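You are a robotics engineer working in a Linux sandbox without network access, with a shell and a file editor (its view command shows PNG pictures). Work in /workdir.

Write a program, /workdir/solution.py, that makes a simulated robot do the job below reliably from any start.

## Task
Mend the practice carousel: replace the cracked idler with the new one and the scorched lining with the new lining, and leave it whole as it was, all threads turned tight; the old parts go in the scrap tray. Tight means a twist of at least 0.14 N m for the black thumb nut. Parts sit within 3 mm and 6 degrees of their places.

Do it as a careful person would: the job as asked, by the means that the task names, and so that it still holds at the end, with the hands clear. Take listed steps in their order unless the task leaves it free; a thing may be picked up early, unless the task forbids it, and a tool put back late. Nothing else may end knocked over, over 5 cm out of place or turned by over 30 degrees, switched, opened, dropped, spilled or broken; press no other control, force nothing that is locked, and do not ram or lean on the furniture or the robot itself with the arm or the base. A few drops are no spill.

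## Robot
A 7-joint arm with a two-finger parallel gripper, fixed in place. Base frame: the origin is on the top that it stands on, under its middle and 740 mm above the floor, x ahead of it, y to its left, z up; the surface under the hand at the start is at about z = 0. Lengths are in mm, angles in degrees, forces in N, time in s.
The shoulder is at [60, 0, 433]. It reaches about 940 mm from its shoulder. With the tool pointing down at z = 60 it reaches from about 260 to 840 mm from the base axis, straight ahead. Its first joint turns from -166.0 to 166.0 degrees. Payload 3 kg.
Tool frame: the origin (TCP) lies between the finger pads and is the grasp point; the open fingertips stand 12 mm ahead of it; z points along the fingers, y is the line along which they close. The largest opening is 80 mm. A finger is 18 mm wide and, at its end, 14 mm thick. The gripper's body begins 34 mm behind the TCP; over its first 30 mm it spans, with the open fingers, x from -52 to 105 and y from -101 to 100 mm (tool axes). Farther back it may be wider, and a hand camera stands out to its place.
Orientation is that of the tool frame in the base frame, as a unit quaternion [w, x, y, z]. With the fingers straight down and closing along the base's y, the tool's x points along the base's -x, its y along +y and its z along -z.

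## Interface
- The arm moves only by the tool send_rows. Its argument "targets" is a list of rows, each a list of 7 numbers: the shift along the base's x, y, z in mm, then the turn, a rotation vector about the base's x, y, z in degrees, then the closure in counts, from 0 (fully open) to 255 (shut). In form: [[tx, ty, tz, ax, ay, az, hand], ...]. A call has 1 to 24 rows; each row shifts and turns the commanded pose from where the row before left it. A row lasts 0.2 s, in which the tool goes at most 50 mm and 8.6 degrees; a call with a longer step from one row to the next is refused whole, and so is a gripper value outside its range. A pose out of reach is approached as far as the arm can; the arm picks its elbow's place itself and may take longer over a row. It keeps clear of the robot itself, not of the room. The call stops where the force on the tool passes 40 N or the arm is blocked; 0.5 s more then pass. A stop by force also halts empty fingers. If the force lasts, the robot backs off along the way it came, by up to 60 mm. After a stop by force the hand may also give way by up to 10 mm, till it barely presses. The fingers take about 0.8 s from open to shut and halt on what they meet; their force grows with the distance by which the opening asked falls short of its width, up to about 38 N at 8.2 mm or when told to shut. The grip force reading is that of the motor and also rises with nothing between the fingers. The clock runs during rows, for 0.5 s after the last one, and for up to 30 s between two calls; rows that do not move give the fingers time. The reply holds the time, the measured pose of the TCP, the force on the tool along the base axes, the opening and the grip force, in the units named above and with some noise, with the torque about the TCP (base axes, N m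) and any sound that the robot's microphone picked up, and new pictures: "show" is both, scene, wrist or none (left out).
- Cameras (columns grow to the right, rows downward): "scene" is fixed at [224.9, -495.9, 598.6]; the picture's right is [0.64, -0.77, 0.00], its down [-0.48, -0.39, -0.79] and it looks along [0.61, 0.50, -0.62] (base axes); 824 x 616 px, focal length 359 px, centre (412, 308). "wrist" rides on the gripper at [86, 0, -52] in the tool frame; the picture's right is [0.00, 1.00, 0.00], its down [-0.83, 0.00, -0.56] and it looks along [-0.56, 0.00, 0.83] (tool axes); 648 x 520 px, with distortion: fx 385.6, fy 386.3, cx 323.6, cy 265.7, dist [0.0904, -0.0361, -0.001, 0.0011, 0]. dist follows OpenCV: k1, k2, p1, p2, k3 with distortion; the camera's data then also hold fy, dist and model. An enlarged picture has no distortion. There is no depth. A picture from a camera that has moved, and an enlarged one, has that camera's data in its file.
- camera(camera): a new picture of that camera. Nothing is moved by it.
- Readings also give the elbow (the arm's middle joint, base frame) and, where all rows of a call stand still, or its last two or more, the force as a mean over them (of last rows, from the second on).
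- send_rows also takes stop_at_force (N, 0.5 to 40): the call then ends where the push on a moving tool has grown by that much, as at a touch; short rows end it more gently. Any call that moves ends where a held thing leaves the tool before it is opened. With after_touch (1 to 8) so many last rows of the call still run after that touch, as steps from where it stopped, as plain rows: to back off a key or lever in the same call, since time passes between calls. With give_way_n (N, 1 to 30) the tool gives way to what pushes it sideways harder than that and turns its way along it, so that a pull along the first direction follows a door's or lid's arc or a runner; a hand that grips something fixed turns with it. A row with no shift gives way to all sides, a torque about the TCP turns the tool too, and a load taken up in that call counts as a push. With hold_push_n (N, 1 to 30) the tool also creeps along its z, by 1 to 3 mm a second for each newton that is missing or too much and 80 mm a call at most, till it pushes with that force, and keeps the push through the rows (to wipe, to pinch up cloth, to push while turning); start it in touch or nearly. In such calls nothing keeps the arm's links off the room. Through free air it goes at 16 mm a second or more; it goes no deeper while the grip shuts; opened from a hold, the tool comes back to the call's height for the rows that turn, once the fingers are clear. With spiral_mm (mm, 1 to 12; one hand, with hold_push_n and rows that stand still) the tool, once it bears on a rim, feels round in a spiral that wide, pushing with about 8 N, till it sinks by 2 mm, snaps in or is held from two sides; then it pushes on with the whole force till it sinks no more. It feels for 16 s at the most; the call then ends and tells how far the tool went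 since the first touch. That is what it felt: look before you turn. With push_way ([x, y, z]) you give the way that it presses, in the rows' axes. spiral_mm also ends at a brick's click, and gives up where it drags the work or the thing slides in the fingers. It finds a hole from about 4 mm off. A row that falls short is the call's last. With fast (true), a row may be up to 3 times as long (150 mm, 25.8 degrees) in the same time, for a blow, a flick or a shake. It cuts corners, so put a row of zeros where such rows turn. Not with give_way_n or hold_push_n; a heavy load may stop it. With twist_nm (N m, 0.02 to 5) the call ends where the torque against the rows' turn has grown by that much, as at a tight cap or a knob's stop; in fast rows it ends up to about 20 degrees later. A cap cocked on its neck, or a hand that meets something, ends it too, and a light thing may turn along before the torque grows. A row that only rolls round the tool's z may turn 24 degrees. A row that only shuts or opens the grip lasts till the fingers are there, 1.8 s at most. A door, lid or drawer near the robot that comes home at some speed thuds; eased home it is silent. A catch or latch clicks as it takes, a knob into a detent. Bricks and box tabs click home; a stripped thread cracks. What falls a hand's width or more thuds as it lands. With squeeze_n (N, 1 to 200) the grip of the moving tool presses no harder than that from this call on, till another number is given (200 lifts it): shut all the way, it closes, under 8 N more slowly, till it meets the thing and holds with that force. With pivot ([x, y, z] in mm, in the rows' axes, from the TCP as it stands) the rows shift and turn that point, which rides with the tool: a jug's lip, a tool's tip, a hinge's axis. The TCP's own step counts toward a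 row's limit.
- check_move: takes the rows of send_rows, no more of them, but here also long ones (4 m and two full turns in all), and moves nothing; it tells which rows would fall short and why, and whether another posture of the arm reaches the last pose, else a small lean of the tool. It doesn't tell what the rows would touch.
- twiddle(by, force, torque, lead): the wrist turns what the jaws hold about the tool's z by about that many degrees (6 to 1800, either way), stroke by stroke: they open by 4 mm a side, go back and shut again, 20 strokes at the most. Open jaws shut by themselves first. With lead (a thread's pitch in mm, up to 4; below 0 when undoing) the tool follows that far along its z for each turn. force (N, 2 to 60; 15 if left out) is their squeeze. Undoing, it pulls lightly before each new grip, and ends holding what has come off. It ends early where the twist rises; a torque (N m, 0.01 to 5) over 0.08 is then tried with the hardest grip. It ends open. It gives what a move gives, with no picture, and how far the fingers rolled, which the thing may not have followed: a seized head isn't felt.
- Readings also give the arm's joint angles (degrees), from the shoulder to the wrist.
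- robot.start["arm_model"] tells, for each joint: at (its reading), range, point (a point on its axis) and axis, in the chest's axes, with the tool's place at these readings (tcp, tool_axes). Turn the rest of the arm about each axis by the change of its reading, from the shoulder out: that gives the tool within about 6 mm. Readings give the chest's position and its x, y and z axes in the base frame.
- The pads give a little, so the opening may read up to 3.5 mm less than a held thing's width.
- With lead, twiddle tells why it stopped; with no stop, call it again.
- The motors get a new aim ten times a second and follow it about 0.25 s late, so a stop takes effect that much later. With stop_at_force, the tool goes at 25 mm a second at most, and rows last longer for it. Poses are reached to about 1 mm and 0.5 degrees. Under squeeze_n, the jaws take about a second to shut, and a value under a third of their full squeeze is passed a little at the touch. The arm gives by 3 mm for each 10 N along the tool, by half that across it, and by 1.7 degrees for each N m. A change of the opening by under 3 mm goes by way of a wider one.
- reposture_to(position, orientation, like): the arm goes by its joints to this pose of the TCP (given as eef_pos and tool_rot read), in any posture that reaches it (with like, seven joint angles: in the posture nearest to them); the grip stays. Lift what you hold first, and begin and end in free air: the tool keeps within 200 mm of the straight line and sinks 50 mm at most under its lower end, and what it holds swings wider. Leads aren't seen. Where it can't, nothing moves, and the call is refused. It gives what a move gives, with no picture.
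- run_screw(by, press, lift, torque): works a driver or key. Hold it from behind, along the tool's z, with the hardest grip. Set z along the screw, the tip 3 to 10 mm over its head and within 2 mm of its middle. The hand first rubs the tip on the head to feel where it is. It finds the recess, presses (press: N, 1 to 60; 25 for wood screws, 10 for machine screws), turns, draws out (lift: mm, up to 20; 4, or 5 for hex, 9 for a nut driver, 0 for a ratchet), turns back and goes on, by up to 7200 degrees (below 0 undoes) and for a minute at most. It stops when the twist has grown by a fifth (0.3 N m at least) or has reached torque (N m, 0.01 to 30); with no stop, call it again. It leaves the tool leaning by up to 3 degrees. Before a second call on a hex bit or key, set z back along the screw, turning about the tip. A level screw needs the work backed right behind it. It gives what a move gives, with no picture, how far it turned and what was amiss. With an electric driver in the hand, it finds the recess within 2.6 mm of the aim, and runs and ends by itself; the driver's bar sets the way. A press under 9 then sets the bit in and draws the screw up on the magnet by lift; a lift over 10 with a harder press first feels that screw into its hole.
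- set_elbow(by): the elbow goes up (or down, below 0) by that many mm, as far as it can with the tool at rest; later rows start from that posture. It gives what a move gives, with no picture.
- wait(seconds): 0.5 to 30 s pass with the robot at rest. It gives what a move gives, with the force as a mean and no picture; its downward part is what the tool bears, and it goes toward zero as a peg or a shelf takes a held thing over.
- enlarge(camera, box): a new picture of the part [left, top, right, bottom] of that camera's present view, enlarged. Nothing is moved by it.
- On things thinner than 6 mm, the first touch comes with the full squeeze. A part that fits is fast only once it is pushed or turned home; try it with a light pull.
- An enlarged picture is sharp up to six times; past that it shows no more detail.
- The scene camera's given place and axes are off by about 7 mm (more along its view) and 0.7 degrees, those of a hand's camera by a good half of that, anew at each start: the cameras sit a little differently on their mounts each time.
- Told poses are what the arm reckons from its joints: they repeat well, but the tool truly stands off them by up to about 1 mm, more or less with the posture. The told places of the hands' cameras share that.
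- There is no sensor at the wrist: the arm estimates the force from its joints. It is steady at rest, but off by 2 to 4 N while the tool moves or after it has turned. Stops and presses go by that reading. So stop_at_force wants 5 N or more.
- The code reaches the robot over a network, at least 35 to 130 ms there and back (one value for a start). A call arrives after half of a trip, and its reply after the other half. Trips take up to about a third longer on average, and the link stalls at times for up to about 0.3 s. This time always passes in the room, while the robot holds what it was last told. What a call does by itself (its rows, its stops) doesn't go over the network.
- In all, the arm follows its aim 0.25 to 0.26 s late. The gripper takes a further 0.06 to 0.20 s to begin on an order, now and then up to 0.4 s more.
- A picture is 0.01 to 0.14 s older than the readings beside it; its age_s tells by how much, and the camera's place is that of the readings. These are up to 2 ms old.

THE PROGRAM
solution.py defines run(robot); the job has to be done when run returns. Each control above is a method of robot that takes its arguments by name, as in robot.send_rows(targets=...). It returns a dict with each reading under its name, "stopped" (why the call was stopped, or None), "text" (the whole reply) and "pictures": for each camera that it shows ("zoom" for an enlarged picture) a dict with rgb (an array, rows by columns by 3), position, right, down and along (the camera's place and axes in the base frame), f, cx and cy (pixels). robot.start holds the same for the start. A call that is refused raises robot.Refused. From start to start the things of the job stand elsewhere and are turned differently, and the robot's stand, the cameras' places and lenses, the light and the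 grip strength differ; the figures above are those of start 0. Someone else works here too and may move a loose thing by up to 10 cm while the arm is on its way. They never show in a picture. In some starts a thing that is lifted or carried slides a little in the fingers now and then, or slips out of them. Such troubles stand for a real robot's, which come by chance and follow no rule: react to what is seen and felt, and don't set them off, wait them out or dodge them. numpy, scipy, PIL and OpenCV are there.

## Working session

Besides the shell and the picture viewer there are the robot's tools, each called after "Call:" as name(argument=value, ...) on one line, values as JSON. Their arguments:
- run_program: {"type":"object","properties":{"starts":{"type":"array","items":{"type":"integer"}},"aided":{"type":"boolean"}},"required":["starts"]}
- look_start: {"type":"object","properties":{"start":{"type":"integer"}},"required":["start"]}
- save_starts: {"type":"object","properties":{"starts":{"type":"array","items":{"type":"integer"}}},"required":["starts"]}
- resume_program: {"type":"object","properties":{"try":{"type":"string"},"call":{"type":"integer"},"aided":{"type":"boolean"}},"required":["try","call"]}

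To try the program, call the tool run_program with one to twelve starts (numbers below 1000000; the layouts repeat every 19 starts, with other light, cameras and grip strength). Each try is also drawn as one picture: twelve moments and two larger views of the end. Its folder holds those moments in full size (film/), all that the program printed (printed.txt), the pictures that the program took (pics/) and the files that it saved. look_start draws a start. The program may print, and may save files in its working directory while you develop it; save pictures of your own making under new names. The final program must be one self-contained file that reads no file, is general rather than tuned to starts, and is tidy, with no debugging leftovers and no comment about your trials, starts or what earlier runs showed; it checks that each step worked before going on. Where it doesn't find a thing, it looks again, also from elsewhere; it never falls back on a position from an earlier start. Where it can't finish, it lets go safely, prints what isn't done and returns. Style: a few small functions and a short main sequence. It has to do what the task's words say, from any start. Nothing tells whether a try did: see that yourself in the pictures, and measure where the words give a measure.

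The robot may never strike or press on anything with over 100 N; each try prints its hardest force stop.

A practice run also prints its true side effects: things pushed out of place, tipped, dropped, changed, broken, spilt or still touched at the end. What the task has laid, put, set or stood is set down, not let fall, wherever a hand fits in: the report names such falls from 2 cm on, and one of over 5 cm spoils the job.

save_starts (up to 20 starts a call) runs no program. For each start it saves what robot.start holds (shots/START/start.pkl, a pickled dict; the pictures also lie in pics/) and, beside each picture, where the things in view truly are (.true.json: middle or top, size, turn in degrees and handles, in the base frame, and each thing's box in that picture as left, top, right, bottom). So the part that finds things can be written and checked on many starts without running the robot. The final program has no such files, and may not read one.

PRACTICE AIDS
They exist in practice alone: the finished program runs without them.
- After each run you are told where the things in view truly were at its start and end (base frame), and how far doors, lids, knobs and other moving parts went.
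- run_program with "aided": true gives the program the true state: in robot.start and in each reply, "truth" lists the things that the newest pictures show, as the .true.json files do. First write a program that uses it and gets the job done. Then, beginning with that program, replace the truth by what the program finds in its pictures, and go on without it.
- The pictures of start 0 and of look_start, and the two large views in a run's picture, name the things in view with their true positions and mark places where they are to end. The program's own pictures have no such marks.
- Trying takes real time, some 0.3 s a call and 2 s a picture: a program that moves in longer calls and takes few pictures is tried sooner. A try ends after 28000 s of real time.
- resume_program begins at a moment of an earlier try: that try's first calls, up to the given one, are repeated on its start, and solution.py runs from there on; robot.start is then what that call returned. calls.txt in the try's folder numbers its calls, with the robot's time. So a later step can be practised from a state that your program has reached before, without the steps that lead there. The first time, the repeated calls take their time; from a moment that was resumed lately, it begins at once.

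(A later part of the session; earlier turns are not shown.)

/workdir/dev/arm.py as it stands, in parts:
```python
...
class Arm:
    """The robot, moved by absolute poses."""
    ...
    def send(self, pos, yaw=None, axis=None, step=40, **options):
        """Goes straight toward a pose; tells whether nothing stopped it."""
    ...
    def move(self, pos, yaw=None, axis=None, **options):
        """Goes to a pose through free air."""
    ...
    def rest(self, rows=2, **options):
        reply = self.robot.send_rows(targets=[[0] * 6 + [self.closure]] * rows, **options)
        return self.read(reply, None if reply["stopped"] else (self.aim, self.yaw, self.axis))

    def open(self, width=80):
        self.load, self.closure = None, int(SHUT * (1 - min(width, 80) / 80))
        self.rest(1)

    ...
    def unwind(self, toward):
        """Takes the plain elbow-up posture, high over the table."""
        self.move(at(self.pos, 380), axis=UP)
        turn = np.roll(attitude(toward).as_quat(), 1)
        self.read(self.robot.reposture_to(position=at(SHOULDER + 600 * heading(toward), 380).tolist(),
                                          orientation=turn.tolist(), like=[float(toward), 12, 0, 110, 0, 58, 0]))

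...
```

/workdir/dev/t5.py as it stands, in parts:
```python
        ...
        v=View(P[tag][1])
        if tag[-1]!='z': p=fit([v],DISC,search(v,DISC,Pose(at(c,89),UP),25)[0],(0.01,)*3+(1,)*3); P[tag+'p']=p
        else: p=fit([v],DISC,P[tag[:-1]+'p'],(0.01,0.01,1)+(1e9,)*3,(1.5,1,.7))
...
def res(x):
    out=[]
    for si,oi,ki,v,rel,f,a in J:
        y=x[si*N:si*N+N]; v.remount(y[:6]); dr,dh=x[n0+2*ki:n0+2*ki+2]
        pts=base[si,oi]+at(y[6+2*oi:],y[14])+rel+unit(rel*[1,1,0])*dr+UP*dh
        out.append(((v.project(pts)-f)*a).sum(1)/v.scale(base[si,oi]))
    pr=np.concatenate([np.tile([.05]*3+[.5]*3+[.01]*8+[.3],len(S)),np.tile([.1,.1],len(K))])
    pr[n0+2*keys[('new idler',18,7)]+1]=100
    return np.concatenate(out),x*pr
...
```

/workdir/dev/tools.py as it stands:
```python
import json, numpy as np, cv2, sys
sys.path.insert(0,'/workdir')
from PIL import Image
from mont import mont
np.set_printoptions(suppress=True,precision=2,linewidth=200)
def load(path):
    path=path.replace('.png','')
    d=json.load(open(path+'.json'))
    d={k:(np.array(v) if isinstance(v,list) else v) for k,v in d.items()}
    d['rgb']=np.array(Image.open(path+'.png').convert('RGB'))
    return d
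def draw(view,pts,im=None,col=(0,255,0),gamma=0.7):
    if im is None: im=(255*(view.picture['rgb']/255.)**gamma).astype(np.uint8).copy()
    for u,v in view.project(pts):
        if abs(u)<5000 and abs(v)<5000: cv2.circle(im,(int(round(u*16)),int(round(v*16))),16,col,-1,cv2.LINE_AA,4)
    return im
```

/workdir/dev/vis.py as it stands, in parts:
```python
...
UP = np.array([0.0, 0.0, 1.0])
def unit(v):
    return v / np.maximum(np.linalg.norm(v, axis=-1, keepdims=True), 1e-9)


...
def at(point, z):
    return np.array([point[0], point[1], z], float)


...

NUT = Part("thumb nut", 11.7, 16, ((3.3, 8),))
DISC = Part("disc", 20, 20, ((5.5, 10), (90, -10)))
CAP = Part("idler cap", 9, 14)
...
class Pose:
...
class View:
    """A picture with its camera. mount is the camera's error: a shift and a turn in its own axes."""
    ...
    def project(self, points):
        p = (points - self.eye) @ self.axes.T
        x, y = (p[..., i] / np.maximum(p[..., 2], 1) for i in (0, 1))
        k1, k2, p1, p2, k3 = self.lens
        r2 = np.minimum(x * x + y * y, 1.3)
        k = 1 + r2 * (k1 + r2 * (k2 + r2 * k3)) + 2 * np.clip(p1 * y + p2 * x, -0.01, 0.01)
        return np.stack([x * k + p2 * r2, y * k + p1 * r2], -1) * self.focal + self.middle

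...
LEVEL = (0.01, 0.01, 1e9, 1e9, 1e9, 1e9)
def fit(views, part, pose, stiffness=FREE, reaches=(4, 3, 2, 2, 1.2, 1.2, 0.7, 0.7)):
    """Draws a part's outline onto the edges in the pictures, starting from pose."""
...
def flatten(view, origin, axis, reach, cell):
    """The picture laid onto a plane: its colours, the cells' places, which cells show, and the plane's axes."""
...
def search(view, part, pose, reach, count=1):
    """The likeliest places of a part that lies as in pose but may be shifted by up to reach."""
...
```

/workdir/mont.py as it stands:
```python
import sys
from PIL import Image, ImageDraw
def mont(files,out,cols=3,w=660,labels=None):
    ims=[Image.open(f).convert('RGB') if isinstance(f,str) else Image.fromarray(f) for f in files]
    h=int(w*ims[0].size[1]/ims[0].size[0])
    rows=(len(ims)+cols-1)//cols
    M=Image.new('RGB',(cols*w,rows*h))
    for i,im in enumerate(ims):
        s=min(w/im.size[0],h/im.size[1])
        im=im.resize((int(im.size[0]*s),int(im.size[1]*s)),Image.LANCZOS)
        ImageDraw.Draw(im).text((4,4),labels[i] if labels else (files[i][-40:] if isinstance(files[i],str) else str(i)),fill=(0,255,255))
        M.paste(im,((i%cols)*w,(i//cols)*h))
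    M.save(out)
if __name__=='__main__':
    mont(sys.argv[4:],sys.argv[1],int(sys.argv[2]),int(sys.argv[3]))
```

Call:
run_program(starts=[6], aided=true)

```text
start 6: the program ran to its end; ended at 80 s after 40 calls; force stops 1, the hardest at 40 N; side effects: none; picture: runs/013_start6/film.png
truly, at the start (base frame, mm): new idler middle [766.0, 203.0, 14.0], turned -3.0 degrees; new lining middle [660.0, 180.0, 22.0], turned -12.0 degrees; carousel disc middle [400.0, 230.0, 86.0], turned 0.0 degrees; black thumb nut middle [400.0, 230.0, 108.0], turned 0.0 degrees; scrap tray top [670.0, 310.0, 4.0], turned 0.0 degrees
truly, at the end (base frame, mm): new idler middle [766.0, 203.0, 14.0], turned -3.0 degrees; new lining middle [660.0, 180.0, 22.0], turned -12.0 degrees; carousel disc middle [400.0, 230.0, 86.0], turned 0.0 degrees; black thumb nut middle [400.0, 230.0, 108.0], turned 0.0 degrees; scrap tray top [670.0, 310.0, 4.0], turned 0.0 degrees; spares board middle [697.0, 172.0, 13.0], turned -12.0 degrees; scrap tray middle [670.0, 310.0, 15.0], turned 0.0 degrees
[('cam down', 0, 12.0), ('cam down', 15, 13.9), ('cam down', 25, 105.7), ('cam down', 35, "the arm didn't get to [480. -20. 110.]: out of reach"), ('cam down', 45, "the arm didn't get to [480. -20. 110.]: out of reach"), ('back down', 25, 14.7), ('back down', 35, 15.1), ('back down', 45, 74.4), ('back down', 55, "the arm didn't get to [480. -20. 110.]: out of reach"), ('back down', 65, "the arm didn't get to [480. -20. 110.]: out of reach"), ('back down', 75, "the arm didn't get to [480. -20. 110.]: out of reach"), ('side down', 15, 18.6), ('side down', 25, 22.2)]
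```

```bash
cd /workdir && python3 - <<'E'
import pickle
d=pickle.load(open('shots/6/start.pkl','rb'))
print(d['arm_model']); print({k:v for k,v in d.items() if k not in('pictures','arm_model','text')})
for s in range(19):
    d=pickle.load(open(f'shots/{s}/start.pkl','rb')); print(s,d['eef_pos'],d['chest position'],d['chest axes'][0],d['pictures']['scene']['position'])
E
cut -c1-200 runs/013_start6/calls.txt | head -44
```

```text
{'at': [-16.09, -20.88, -0.43, 147.53, -0.18, 53.44, -16.39], 'range': [[-164.0, 164.0], [-99.0, 99.0], [-164.0, 164.0], [6.0, 174.0], [-164.0, 164.0], [-33.0, 179.0], [-209.0, 119.0]], 'point': [[60.0, 0.0, 0.0], [60.0, 0.0, 0.0], [-48.2, 31.2, 295.3], [25.7, 9.3, 324.7], [368.4, -91.8, 161.6], [368.4, -91.8, 161.6], [452.7, -116.5, 54.5]], 'axis': [[0.0, 0.0, 1.0], [0.2772, 0.9608, 0.0], [-0.3424, 0.0988, 0.9344], [0.2839, 0.9589, 0.0027], [0.7697, -0.2262, -0.597], [0.2821, 0.9594, 0.0001], [-0.0017, 0.0006, -1.0]], 'slides': [False, False, False, False, False, False, False], 'tcp': [452.5, -116.5, -45.5], 'tool_axes': [[-1.0, 0.0, 0.0017], [0.0, 1.0, 0.0006], [-0.0017, 0.0006, -1.0]]}
{'stopped': None, 't': 0.0, 'eef_pos': [452.4, -116.5, 387.6], 'tool_rot': [-0.001, 0.0, 1.0, 0.0], 'force': [0.0, 0.0, 0.0], 'torque': [0.0, 0.0, 0.0], 'width': 80.1, 'finger_force': 0.0, 'joint angles': [-16.1, -20.9, -0.4, 147.5, -0.2, 53.4, -16.4], 'elbow': [26.1, 9.0, 758.1], 'chest position': [0.2, -0.0, 433.0], 'chest axes': [[1.0, 0.0, 0.0], [0.0, 1.0, 0.0], [0.0, 0.0, 1.0]]}
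0 [406.4, -98.3, 373.7] [-0.1, -0.0, 433.0] [1.0, 0.0004, 0.0] [ 224.9 -495.9  598.6]
1 [449.8, 182.1, 373.6] [0.1, -0.0, 433.2] [1.0, 0.0, 0.0] [405.2 645.  599.9]
2 [333.7, 352.6, 315.7] [-0.1, -0.0, 432.9] [1.0, 0.0, 0.0] [ 396.9 -494.2  758.8]
3 [220.6, 331.8, 360.3] [0.0, 0.1, 433.2] [1.0, 0.0, 0.0] [400.7 497.4 755.9]
4 [477.7, -117.4, 323.4] [-0.1, -0.0, 433.2] [1.0, 0.0, 0.0] [397.9 645.9 756.9]
5 [337.2, 296.3, 392.5] [0.1, -0.0, 433.0] [1.0, 0.0, 0.0] [401.  644.  598.1]
6 [452.4, -116.5, 387.6] [0.2, -0.0, 433.0] [1.0, 0.0, 0.0] [401.3 494.8 757.6]
7 [477.5, -86.6, 303.6] [-0.0, -0.0, 433.2] [1.0, 0.0, 0.0] [403.4 641.5 755.8]
8 [443.4, -82.6, 309.6] [-0.0, -0.2, 433.0] [1.0, 0.0, 0.0] [402.4 644.2 598.4]
9 [446.1, -7.9, 329.6] [-0.1, -0.1, 433.2] [1.0, 0.0, 0.0] [220.4 645.  757.2]
10 [266.7, 396.0, 388.7] [-0.3, 0.1, 433.1] [1.0, 0.0, 0.0] [399.7 643.9 598.2]
11 [466.7, -132.0, 303.3] [-0.0, 0.2, 433.0] [1.0, 0.0, 0.0] [402.4 644.9 757.7]
12 [503.3, -179.3, 401.0] [-0.1, 0.1, 433.0] [1.0, 0.0, 0.0] [223.6 643.8 599.7]
13 [544.6, 56.6, 307.8] [0.0, 0.0, 433.0] [1.0, 0.0, 0.0] [404.9 645.9 598.5]
14 [457.1, -161.6, 341.3] [-0.1, 0.1, 433.0] [1.0, 0.0, 0.0] [397.7 496.5 756.6]
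15 [139.2, 540.7, 350.1] [-0.0, 0.1, 433.0] [1.0, 0.0, 0.0] [399.9 501.7 755.7]
16 [458.4, 68.0, 301.0] [-0.1, 0.1, 433.0] [1.0, 0.0, 0.0] [399.  644.1 598.1]
17 [393.5, 283.6, 362.2] [-0.1, 0.1, 433.1] [1.0, 0.0, 0.0] [400.6 643.2 599.2]
18 [293.1, 302.6, 315.5] [0.2, 0.0, 433.0] [1.0, 0.0, 0.0] [400.8 644.8 757.4]
1 0.8 s send_rows
2 2.6 s reposture_to
3 3.8 s send_rows
4 6.0 s send_rows
5 7.0 s send_rows
6 12.4 s send_rows
7 13.6 s send_rows
8 14.8 s send_rows
9 15.8 s send_rows
10 21.2 s send_rows
11 22.3 s send_rows
12 23.5 s send_rows
13 24.5 s send_rows
14 25.5 s send_rows
15 26.3 s send_rows
16 27.1 s send_rows
17 27.9 s send_rows
18 33.2 s send_rows
19 34.2 s send_rows
20 36.0 s send_rows
21 41.4 s send_rows
22 42.4 s send_rows
23 43.6 s send_rows
24 44.6 s send_rows
25 50.0 s send_rows
26 50.9 s send_rows
27 52.1 s send_rows
28 53.2 s send_rows
29 57.0 s send_rows
30 57.8 s send_rows
31 58.6 s send_rows
32 59.4 s send_rows
33 60.2 s send_rows
34 64.2 s send_rows
35 65.2 s send_rows
36 70.8 s send_rows
37 72.0 s send_rows
38 73.0 s send_rows
39 78.4 s send_rows
40 79.6 s send_rows
```

View /workdir/runs/013_start6/film.png

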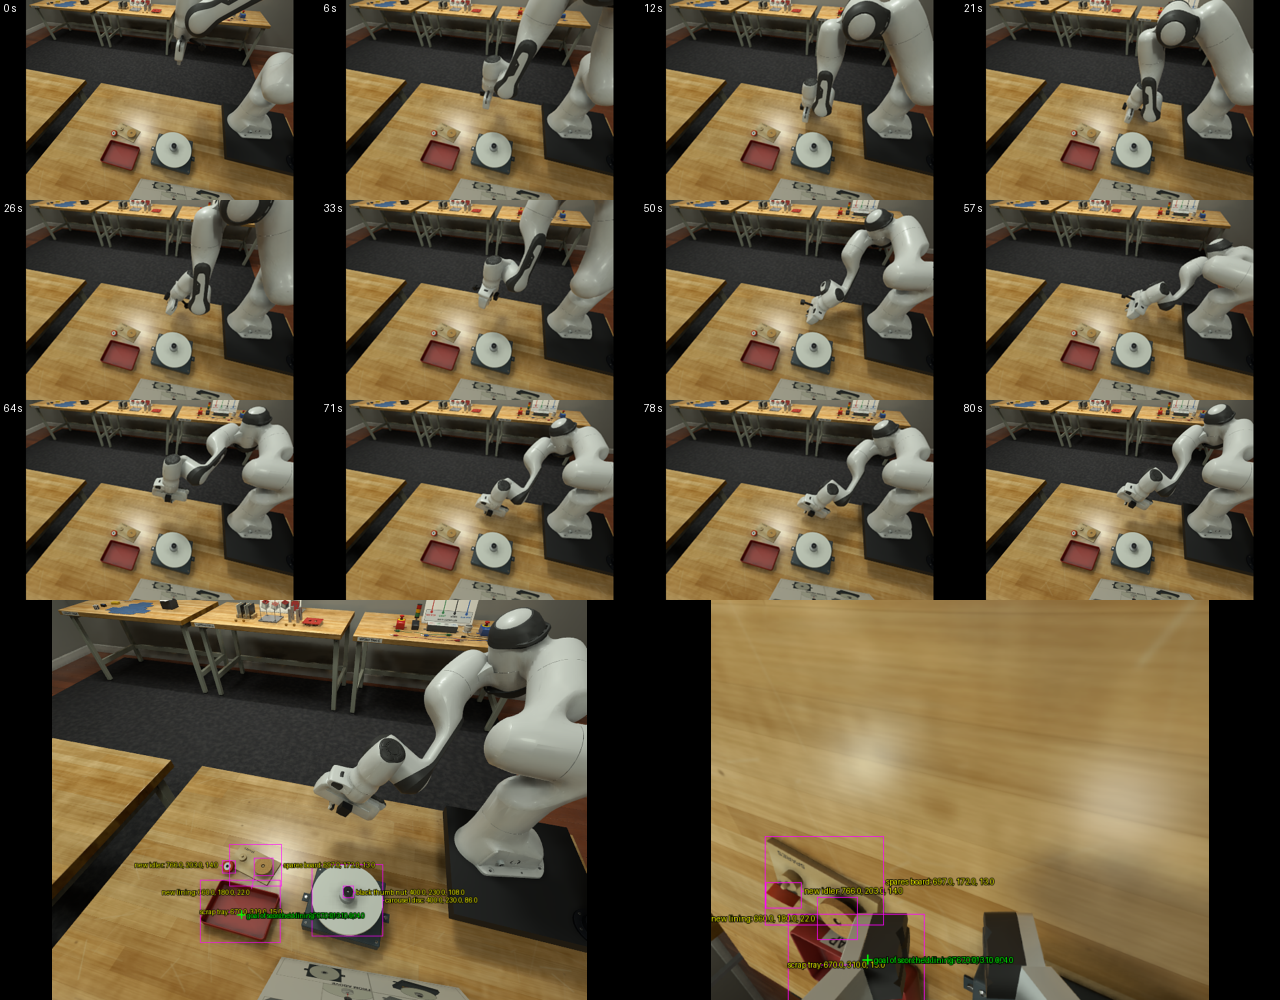

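```bash
cd /workdir && cat > dev/probe.py <<'E'

def run(robot):
    a=Arm(robot); a.unwind(0); a.open(24)
    P=np.array([480,-20,0.])
    for name,yaw,leans in (('back down',0,(35,45,52,60,68)),('cam down',180,(20,28,36,45))):
        a.move(at(P,150),yaw,UP)
        for l in leans:
            ax=np.array([np.sin(np.radians(l)),0,np.cos(np.radians(l))])
            try:
                a.move(at(P,90),yaw,ax); a.rest(3)
                a.send(at(P,0),stop_at_force=6,step=4)
                print(name,l,round(float(a.pos[2]),1),np.round(a.reply['joint angles']),(a.reply['stopped'] or '')[:30])
                a.move(at(P,90))
            except Setback as e: print(name,l,str(e))
    a.move(at([520,380],300),90,UP); a.open(60); a.rest(3)
    v=View(robot.camera(camera='scene')['pictures']['scene'])
    for y in (0,90):
        a.move(at([420,330],400),y,unit(np.array([0,-.5,1]))); a.rest(3)
        u=v.project(a.pos+50*a.axis); robot.enlarge(camera='scene',box=[int(x) for x in (*np.maximum(u-[200,150],0),*np.minimum(u+[200,150],v.size))])
E
cat dev/vis.py dev/arm.py dev/probe.py > solution.py
```

```text
(no output)
```

Call:
run_program(starts=[10], aided=true)

```text
start 10: the program ran to its end; ended at 100 s after 52 calls; force stops 1, the hardest at 40 N; side effects: none; picture: runs/014_start10/film.png
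truly, at the start (base frame, mm): new idler middle [697.0, 73.0, 7.0], turned 172.0 degrees; new lining middle [682.0, 182.0, 22.0], turned 2.0 degrees; carousel disc middle [400.0, 230.0, 86.0], turned 0.0 degrees; black thumb nut middle [400.0, 230.0, 108.0], turned 0.0 degrees; scrap tray top [670.0, 310.0, 4.0], turned 0.0 degrees; leaflet middle [392.0, 521.0, 133.0], turned 3.0 degrees
truly, at the end (base frame, mm): new idler middle [697.0, 73.0, 7.0], turned 172.0 degrees; new lining middle [682.0, 182.0, 22.0], turned 2.0 degrees; carousel disc middle [400.0, 230.0, 86.0], turned 0.0 degrees; black thumb nut middle [400.0, 230.0, 108.0], turned 0.0 degrees; scrap tray top [670.0, 310.0, 4.0], turned 0.0 degrees; leaflet middle [392.0, 521.0, 133.0], turned 3.0 degrees
back down 35 15.5 [ -1.  48.  -1. 118.   0.  50.  -2.] stopped in row 21: the force o
back down 45 15.2 [ -1.  52.  -2. 109.  -0.  64.  -2.] stopped in row 21: the force o
back down 52 14.9 [ -0.  57.  -1. 101.  -1.  74.  -2.] stopped in row 21: the force o
back down 60 22.4 [-1. 61. -1. 94. -0. 85. -2.] stopped in row 19: the force o
back down 68 31.5 [-0. 66. -1. 86. -1. 97. -2.] stopped in row 17: the force o
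cam down 20 14.7 [ -31.   47.   22.  128.  -39.   34. -156.] stopped in row 21: the force o
cam down 28 15.2 [ -32.   50.   25.  122.  -34.   46. -160.] stopped in row 21: the force o
cam down 36 16.3 [ -31.   53.   26.  115.  -30.   57. -162.] stopped in row 21: the force o
cam down 45 32.6 [ -30.   55.   26.  109.  -26.   70. -164.] stopped in row 17: the force o
```

```bash
cd /workdir && ls runs/014_start10/pics && python3 mont.py v/a.png 2 800 runs/014_start10/pics/*zoom.png; tail -14 runs/014_start10/calls.txt
```

```text
000_scene.json
000_scene.png
000_wrist.json
000_wrist.png
058_scene.json
058_scene.png
061_zoom.json
061_zoom.png
065_zoom.json
065_zoom.png
39 78.8 s send_rows
40 80.0 s send_rows
41 83.9 s send_rows
42 84.8 s send_rows
43 88.8 s send_rows
44 90.0 s send_rows
45 91.2 s send_rows
46 91.3 s camera
47 94.9 s send_rows
48 96.1 s send_rows
49 96.2 s enlarge
50 99.2 s send_rows
51 100.4 s send_rows
52 100.5 s enlarge
```

View /workdir/v/a.png

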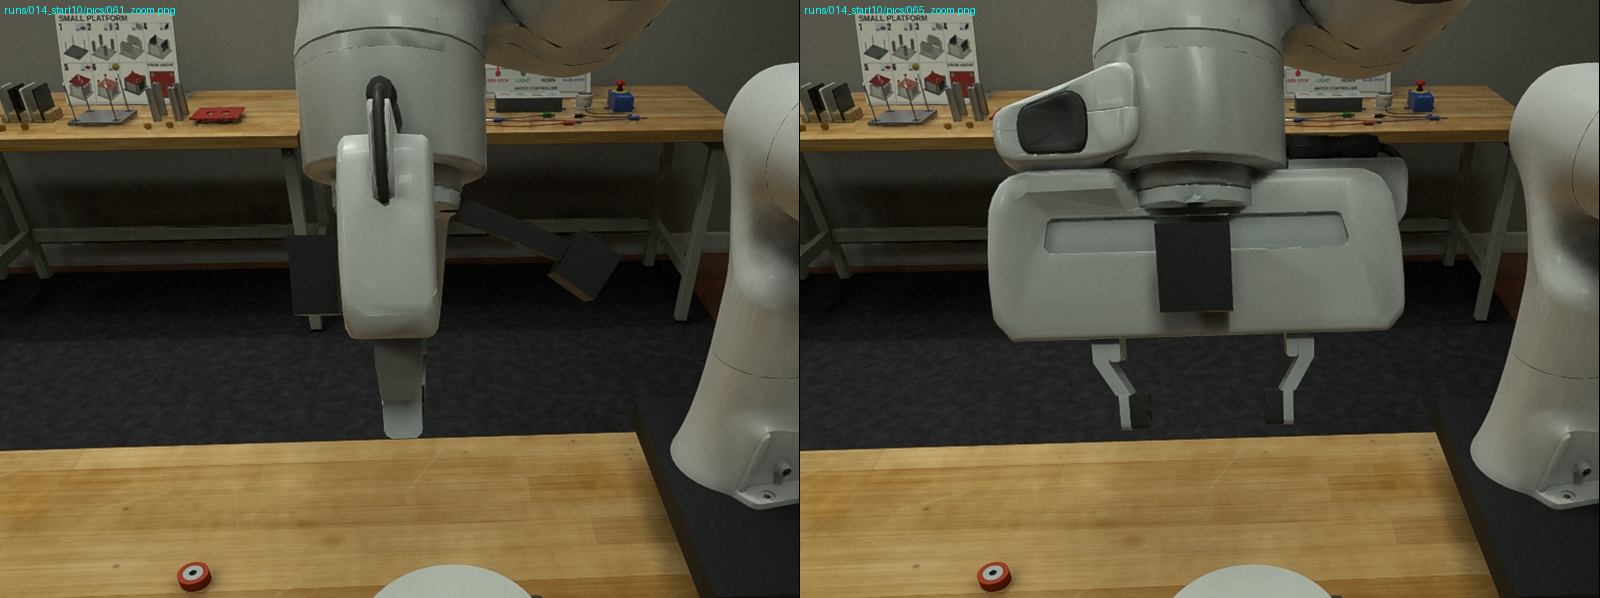

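```bash
cd /workdir/dev && cat > t6.py <<'E'
from t3 import *
M=pickle.load(open('mounts_ref.pkl','rb'))
ims=[]
for s in (0,2,7):
    D=pickle.load(open(f'/workdir/runs/012_start{s}/data.pkl','rb'))
    P={d[0]:d for d in D}
    c=np.array(P['cal0'][2]['black thumb nut']['centre'])
    for tag in ('high0','high1','cal0','cal3'):
        v=View(P[tag][1],M[s])
        rgb,places,seen,_=flatten(v,np.array([550,c[1]-50,0]),UP,550,2.5)
        ims.append((rgb*seen[...,None]).astype(np.uint8)[::-1].copy())
mont(ims,'/workdir/v/a.png',4,440)
# disc in the start pictures
import json
for s in range(19):
    d=pickle.load(open(f'/workdir/shots/{s}/start.pkl','rb'))
    T={t['name']:t for k in ('scene','wrist') for t in json.load(open(f'/workdir/shots/{s}/pics/000_{k}.true.json')) if 'centre' in t}
    o=[]
    for k in ('scene','wrist'):
        v=View(d['pictures'][k]); ps=search(v,DISC,Pose(np.array([450,0,89.]),UP),600,1)
        p=fit([v],DISC,ps[0],LEVEL,(6,4,3))
        o.append(f"{k} {p.centre[:2]-T['carousel disc']['centre'][:2]} {ps[0].score:.2f} {p.score:.2f}")
    print(s,*o)
E
time python3 t6.py
```

```text
Traceback (most recent call last):
  File "/workdir/dev/t6.py", line 22, in <module>
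    o.append(f"{k} {p.centre[:2]-T['carousel disc']['centre'][:2]} {ps[0].score:.2f} {p.score:.2f}")
                                 ~^^^^^^^^^^^^^^^^^
KeyError: 'carousel disc'

real	0m1.558s
user	0m1.545s
sys	0m0.179s
```

View /workdir/v/a.png

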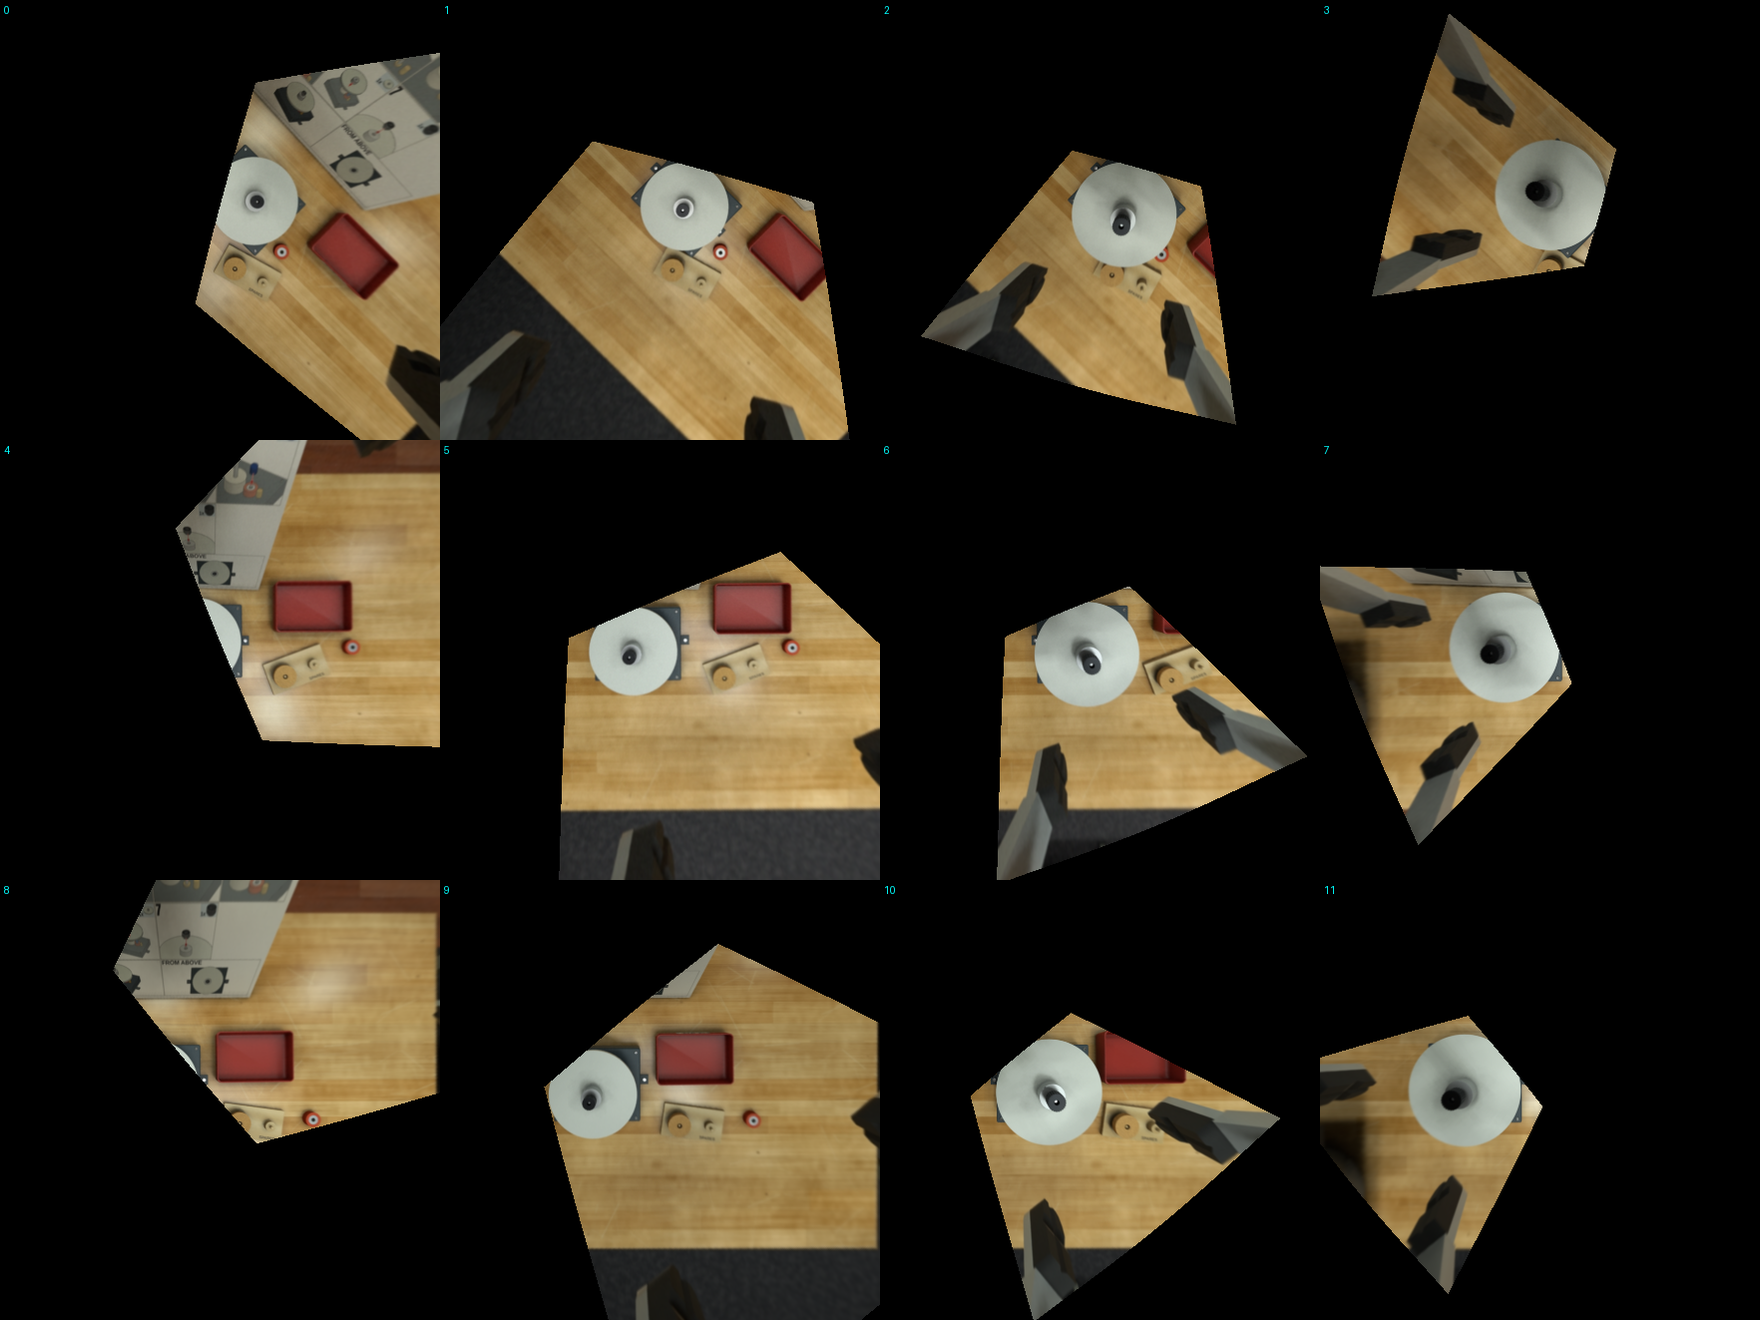

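```bash
cd /workdir/dev && sed -i 's/DISC = Part("disc", 20, 20, ((5.5, 10), (90, -10)))/DISC = Part("disc", 20, 18, ((5.5, 9), (90, -9)))/; s/11.7, 16, ((3.3, 8),)/11.9, 16, ((3.4, 8),)/' vis.py && sed -i "s/at(c,89)/at(c,90)/g; s/    pr\[n0+2\*keys\[('new idler',18,7)\]+1\]=100/    pr[n0+2*keys[('disc',90,-9)]+1]=100/" t5.py && python3 t5.py | tail -15; sed -i "s/    pr\[n0+2\*keys\[('disc',90,-9)\]+1\]=100/    pr[n0+1::2]=100/" t5.py && python3 t5.py
```

```text
[ 0.02 -0.13 -1.06 -0.11 -0.    0.01 -0.24  0.07 -0.22  0.03 -0.36  0.19 -0.01  0.09 -0.19]
('disc', 5.5, 9.0) [0.09 0.59] 0.37 357
('disc', 20.0, 9.0) [-0.15  0.08] 0.128 1342
('disc', 90.0, -9.0) [ 0.11 -0.  ] 0.094 3014
('thumb nut', 3.4, 8.0) [ 0.1  -0.24] 0.1 942
('thumb nut', 11.9, -8.0) [-0.08 -1.03] 0.271 362
('thumb nut', 11.9, 8.0) [ 0.15 -0.11] 0.176 1849
('disc', 20.0, -9.0) [0.05 0.39] 0.06 274
('new idler', 4.7, 7.0) [-0.07  0.89] 0.082 357
('new idler', 11.5, 7.0) [-0.23  0.89] 0.06 567
('new idler', 18.0, -7.0) [-0.17  1.33] 0.061 294
('new idler', 18.0, 7.0) [-0.22  0.92] 0.072 669
('new lining', 5.5, 4.0) [ 0.04 -0.33] 0.075 486
('new lining', 27.0, -4.0) [ 0.06 -0.01] 0.064 330
('new lining', 27.0, 4.0) [ 0.02 -0.4 ] 0.054 738
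[[-1.47  1.59 -2.03 -0.27 -0.18 -0.11 -1.25  0.84 -1.18  0.82 -1.28  0.86 -1.77  1.1  -0.29]
 [ 0.78 -4.94 -3.3  -0.69 -0.13 -0.07  1.33 -0.11  1.36 -0.03  1.31 -0.15  0.95 -0.71 -0.13]
 [-2.19  2.84 -1.62 -0.17  0.12  0.05  1.02  0.09  1.01  0.19  0.99  0.52  0.42 -0.63 -0.28]
 [-2.12 -3.16  2.12  0.18 -0.1  -0.14 -1.75 -0.39 -1.72 -0.44  0.    0.   -1.66 -0.01 -0.07]
 [-0.39 -0.26 -0.74 -0.05  0.01 -0.12  1.01 -1.33  1.02 -1.38  0.    0.    0.    0.   -0.2 ]
 [ 0.94  0.05 -1.2  -0.02 -0.27 -0.11 -0.73  1.05 -1.    0.81 -0.    0.38 -0.71  1.07 -0.14]
 [ 3.87  0.52  5.6  -0.35 -0.06  0.1  -1.43  1.11 -1.45  1.11 -1.55  1.02 -1.12  0.6  -0.11]
 [-0.93 -0.06 -5.67 -0.12  0.05  0.05  0.92  0.31  0.93  0.26  0.    0.    1.57  0.17 -0.26]
 [-2.87  2.41  7.27  0.45  0.11  0.01  1.01 -0.95  1.02 -0.92  0.77 -0.81  1.01 -1.11 -0.05]
 [ 2.54  2.43 -1.64  0.03  0.47  0.35 -0.65  0.8  -0.68  0.83 -0.26  1.05 -0.59  0.38 -0.18]
 [-1.    1.99 -4.94 -0.1  -0.2  -0.09 -0.89 -0.28 -0.91 -0.43  0.    0.    0.    0.   -0.35]
 [ 3.1  -4.13 -8.71 -0.37  0.17  0.26 -1.31 -0.27 -1.35 -0.3   0.    0.    0.    0.   -0.28]]
[ 0.02 -0.06 -1.24 -0.12 -0.    0.02 -0.23  0.07 -0.25  0.04 -0.    0.24 -0.16  0.07 -0.2 ]
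('disc', 5.5, 9.0) [-0.04  0.  ] 0.429 357
('disc', 20.0, 9.0) [-0.14  0.  ] 0.138 1342
('disc', 90.0, -9.0) [0.2 0. ] 0.093 3014
('thumb nut', 3.4, 8.0) [ 0.1 -0. ] 0.112 942
('thumb nut', 11.9, -8.0) [ 0.06 -0.  ] 0.313 362
('thumb nut', 11.9, 8.0) [ 0.15 -0.  ] 0.177 1849
('disc', 20.0, -9.0) [-0.04  0.  ] 0.078 274
('new idler', 4.7, 7.0) [-0.04 -0.  ] 0.082 357
('new idler', 11.5, 7.0) [-0.15 -0.  ] 0.069 567
('new idler', 18.0, -7.0) [-0.13  0.  ] 0.082 294
('new idler', 18.0, 7.0) [-0.08  0.  ] 0.08 669
('new lining', 5.5, 4.0) [0.03 0.  ] 0.077 486
('new lining', 27.0, -4.0) [-0.09  0.  ] 0.073 330
('new lining', 27.0, 4.0) [-0.02 -0.  ] 0.059 738
```

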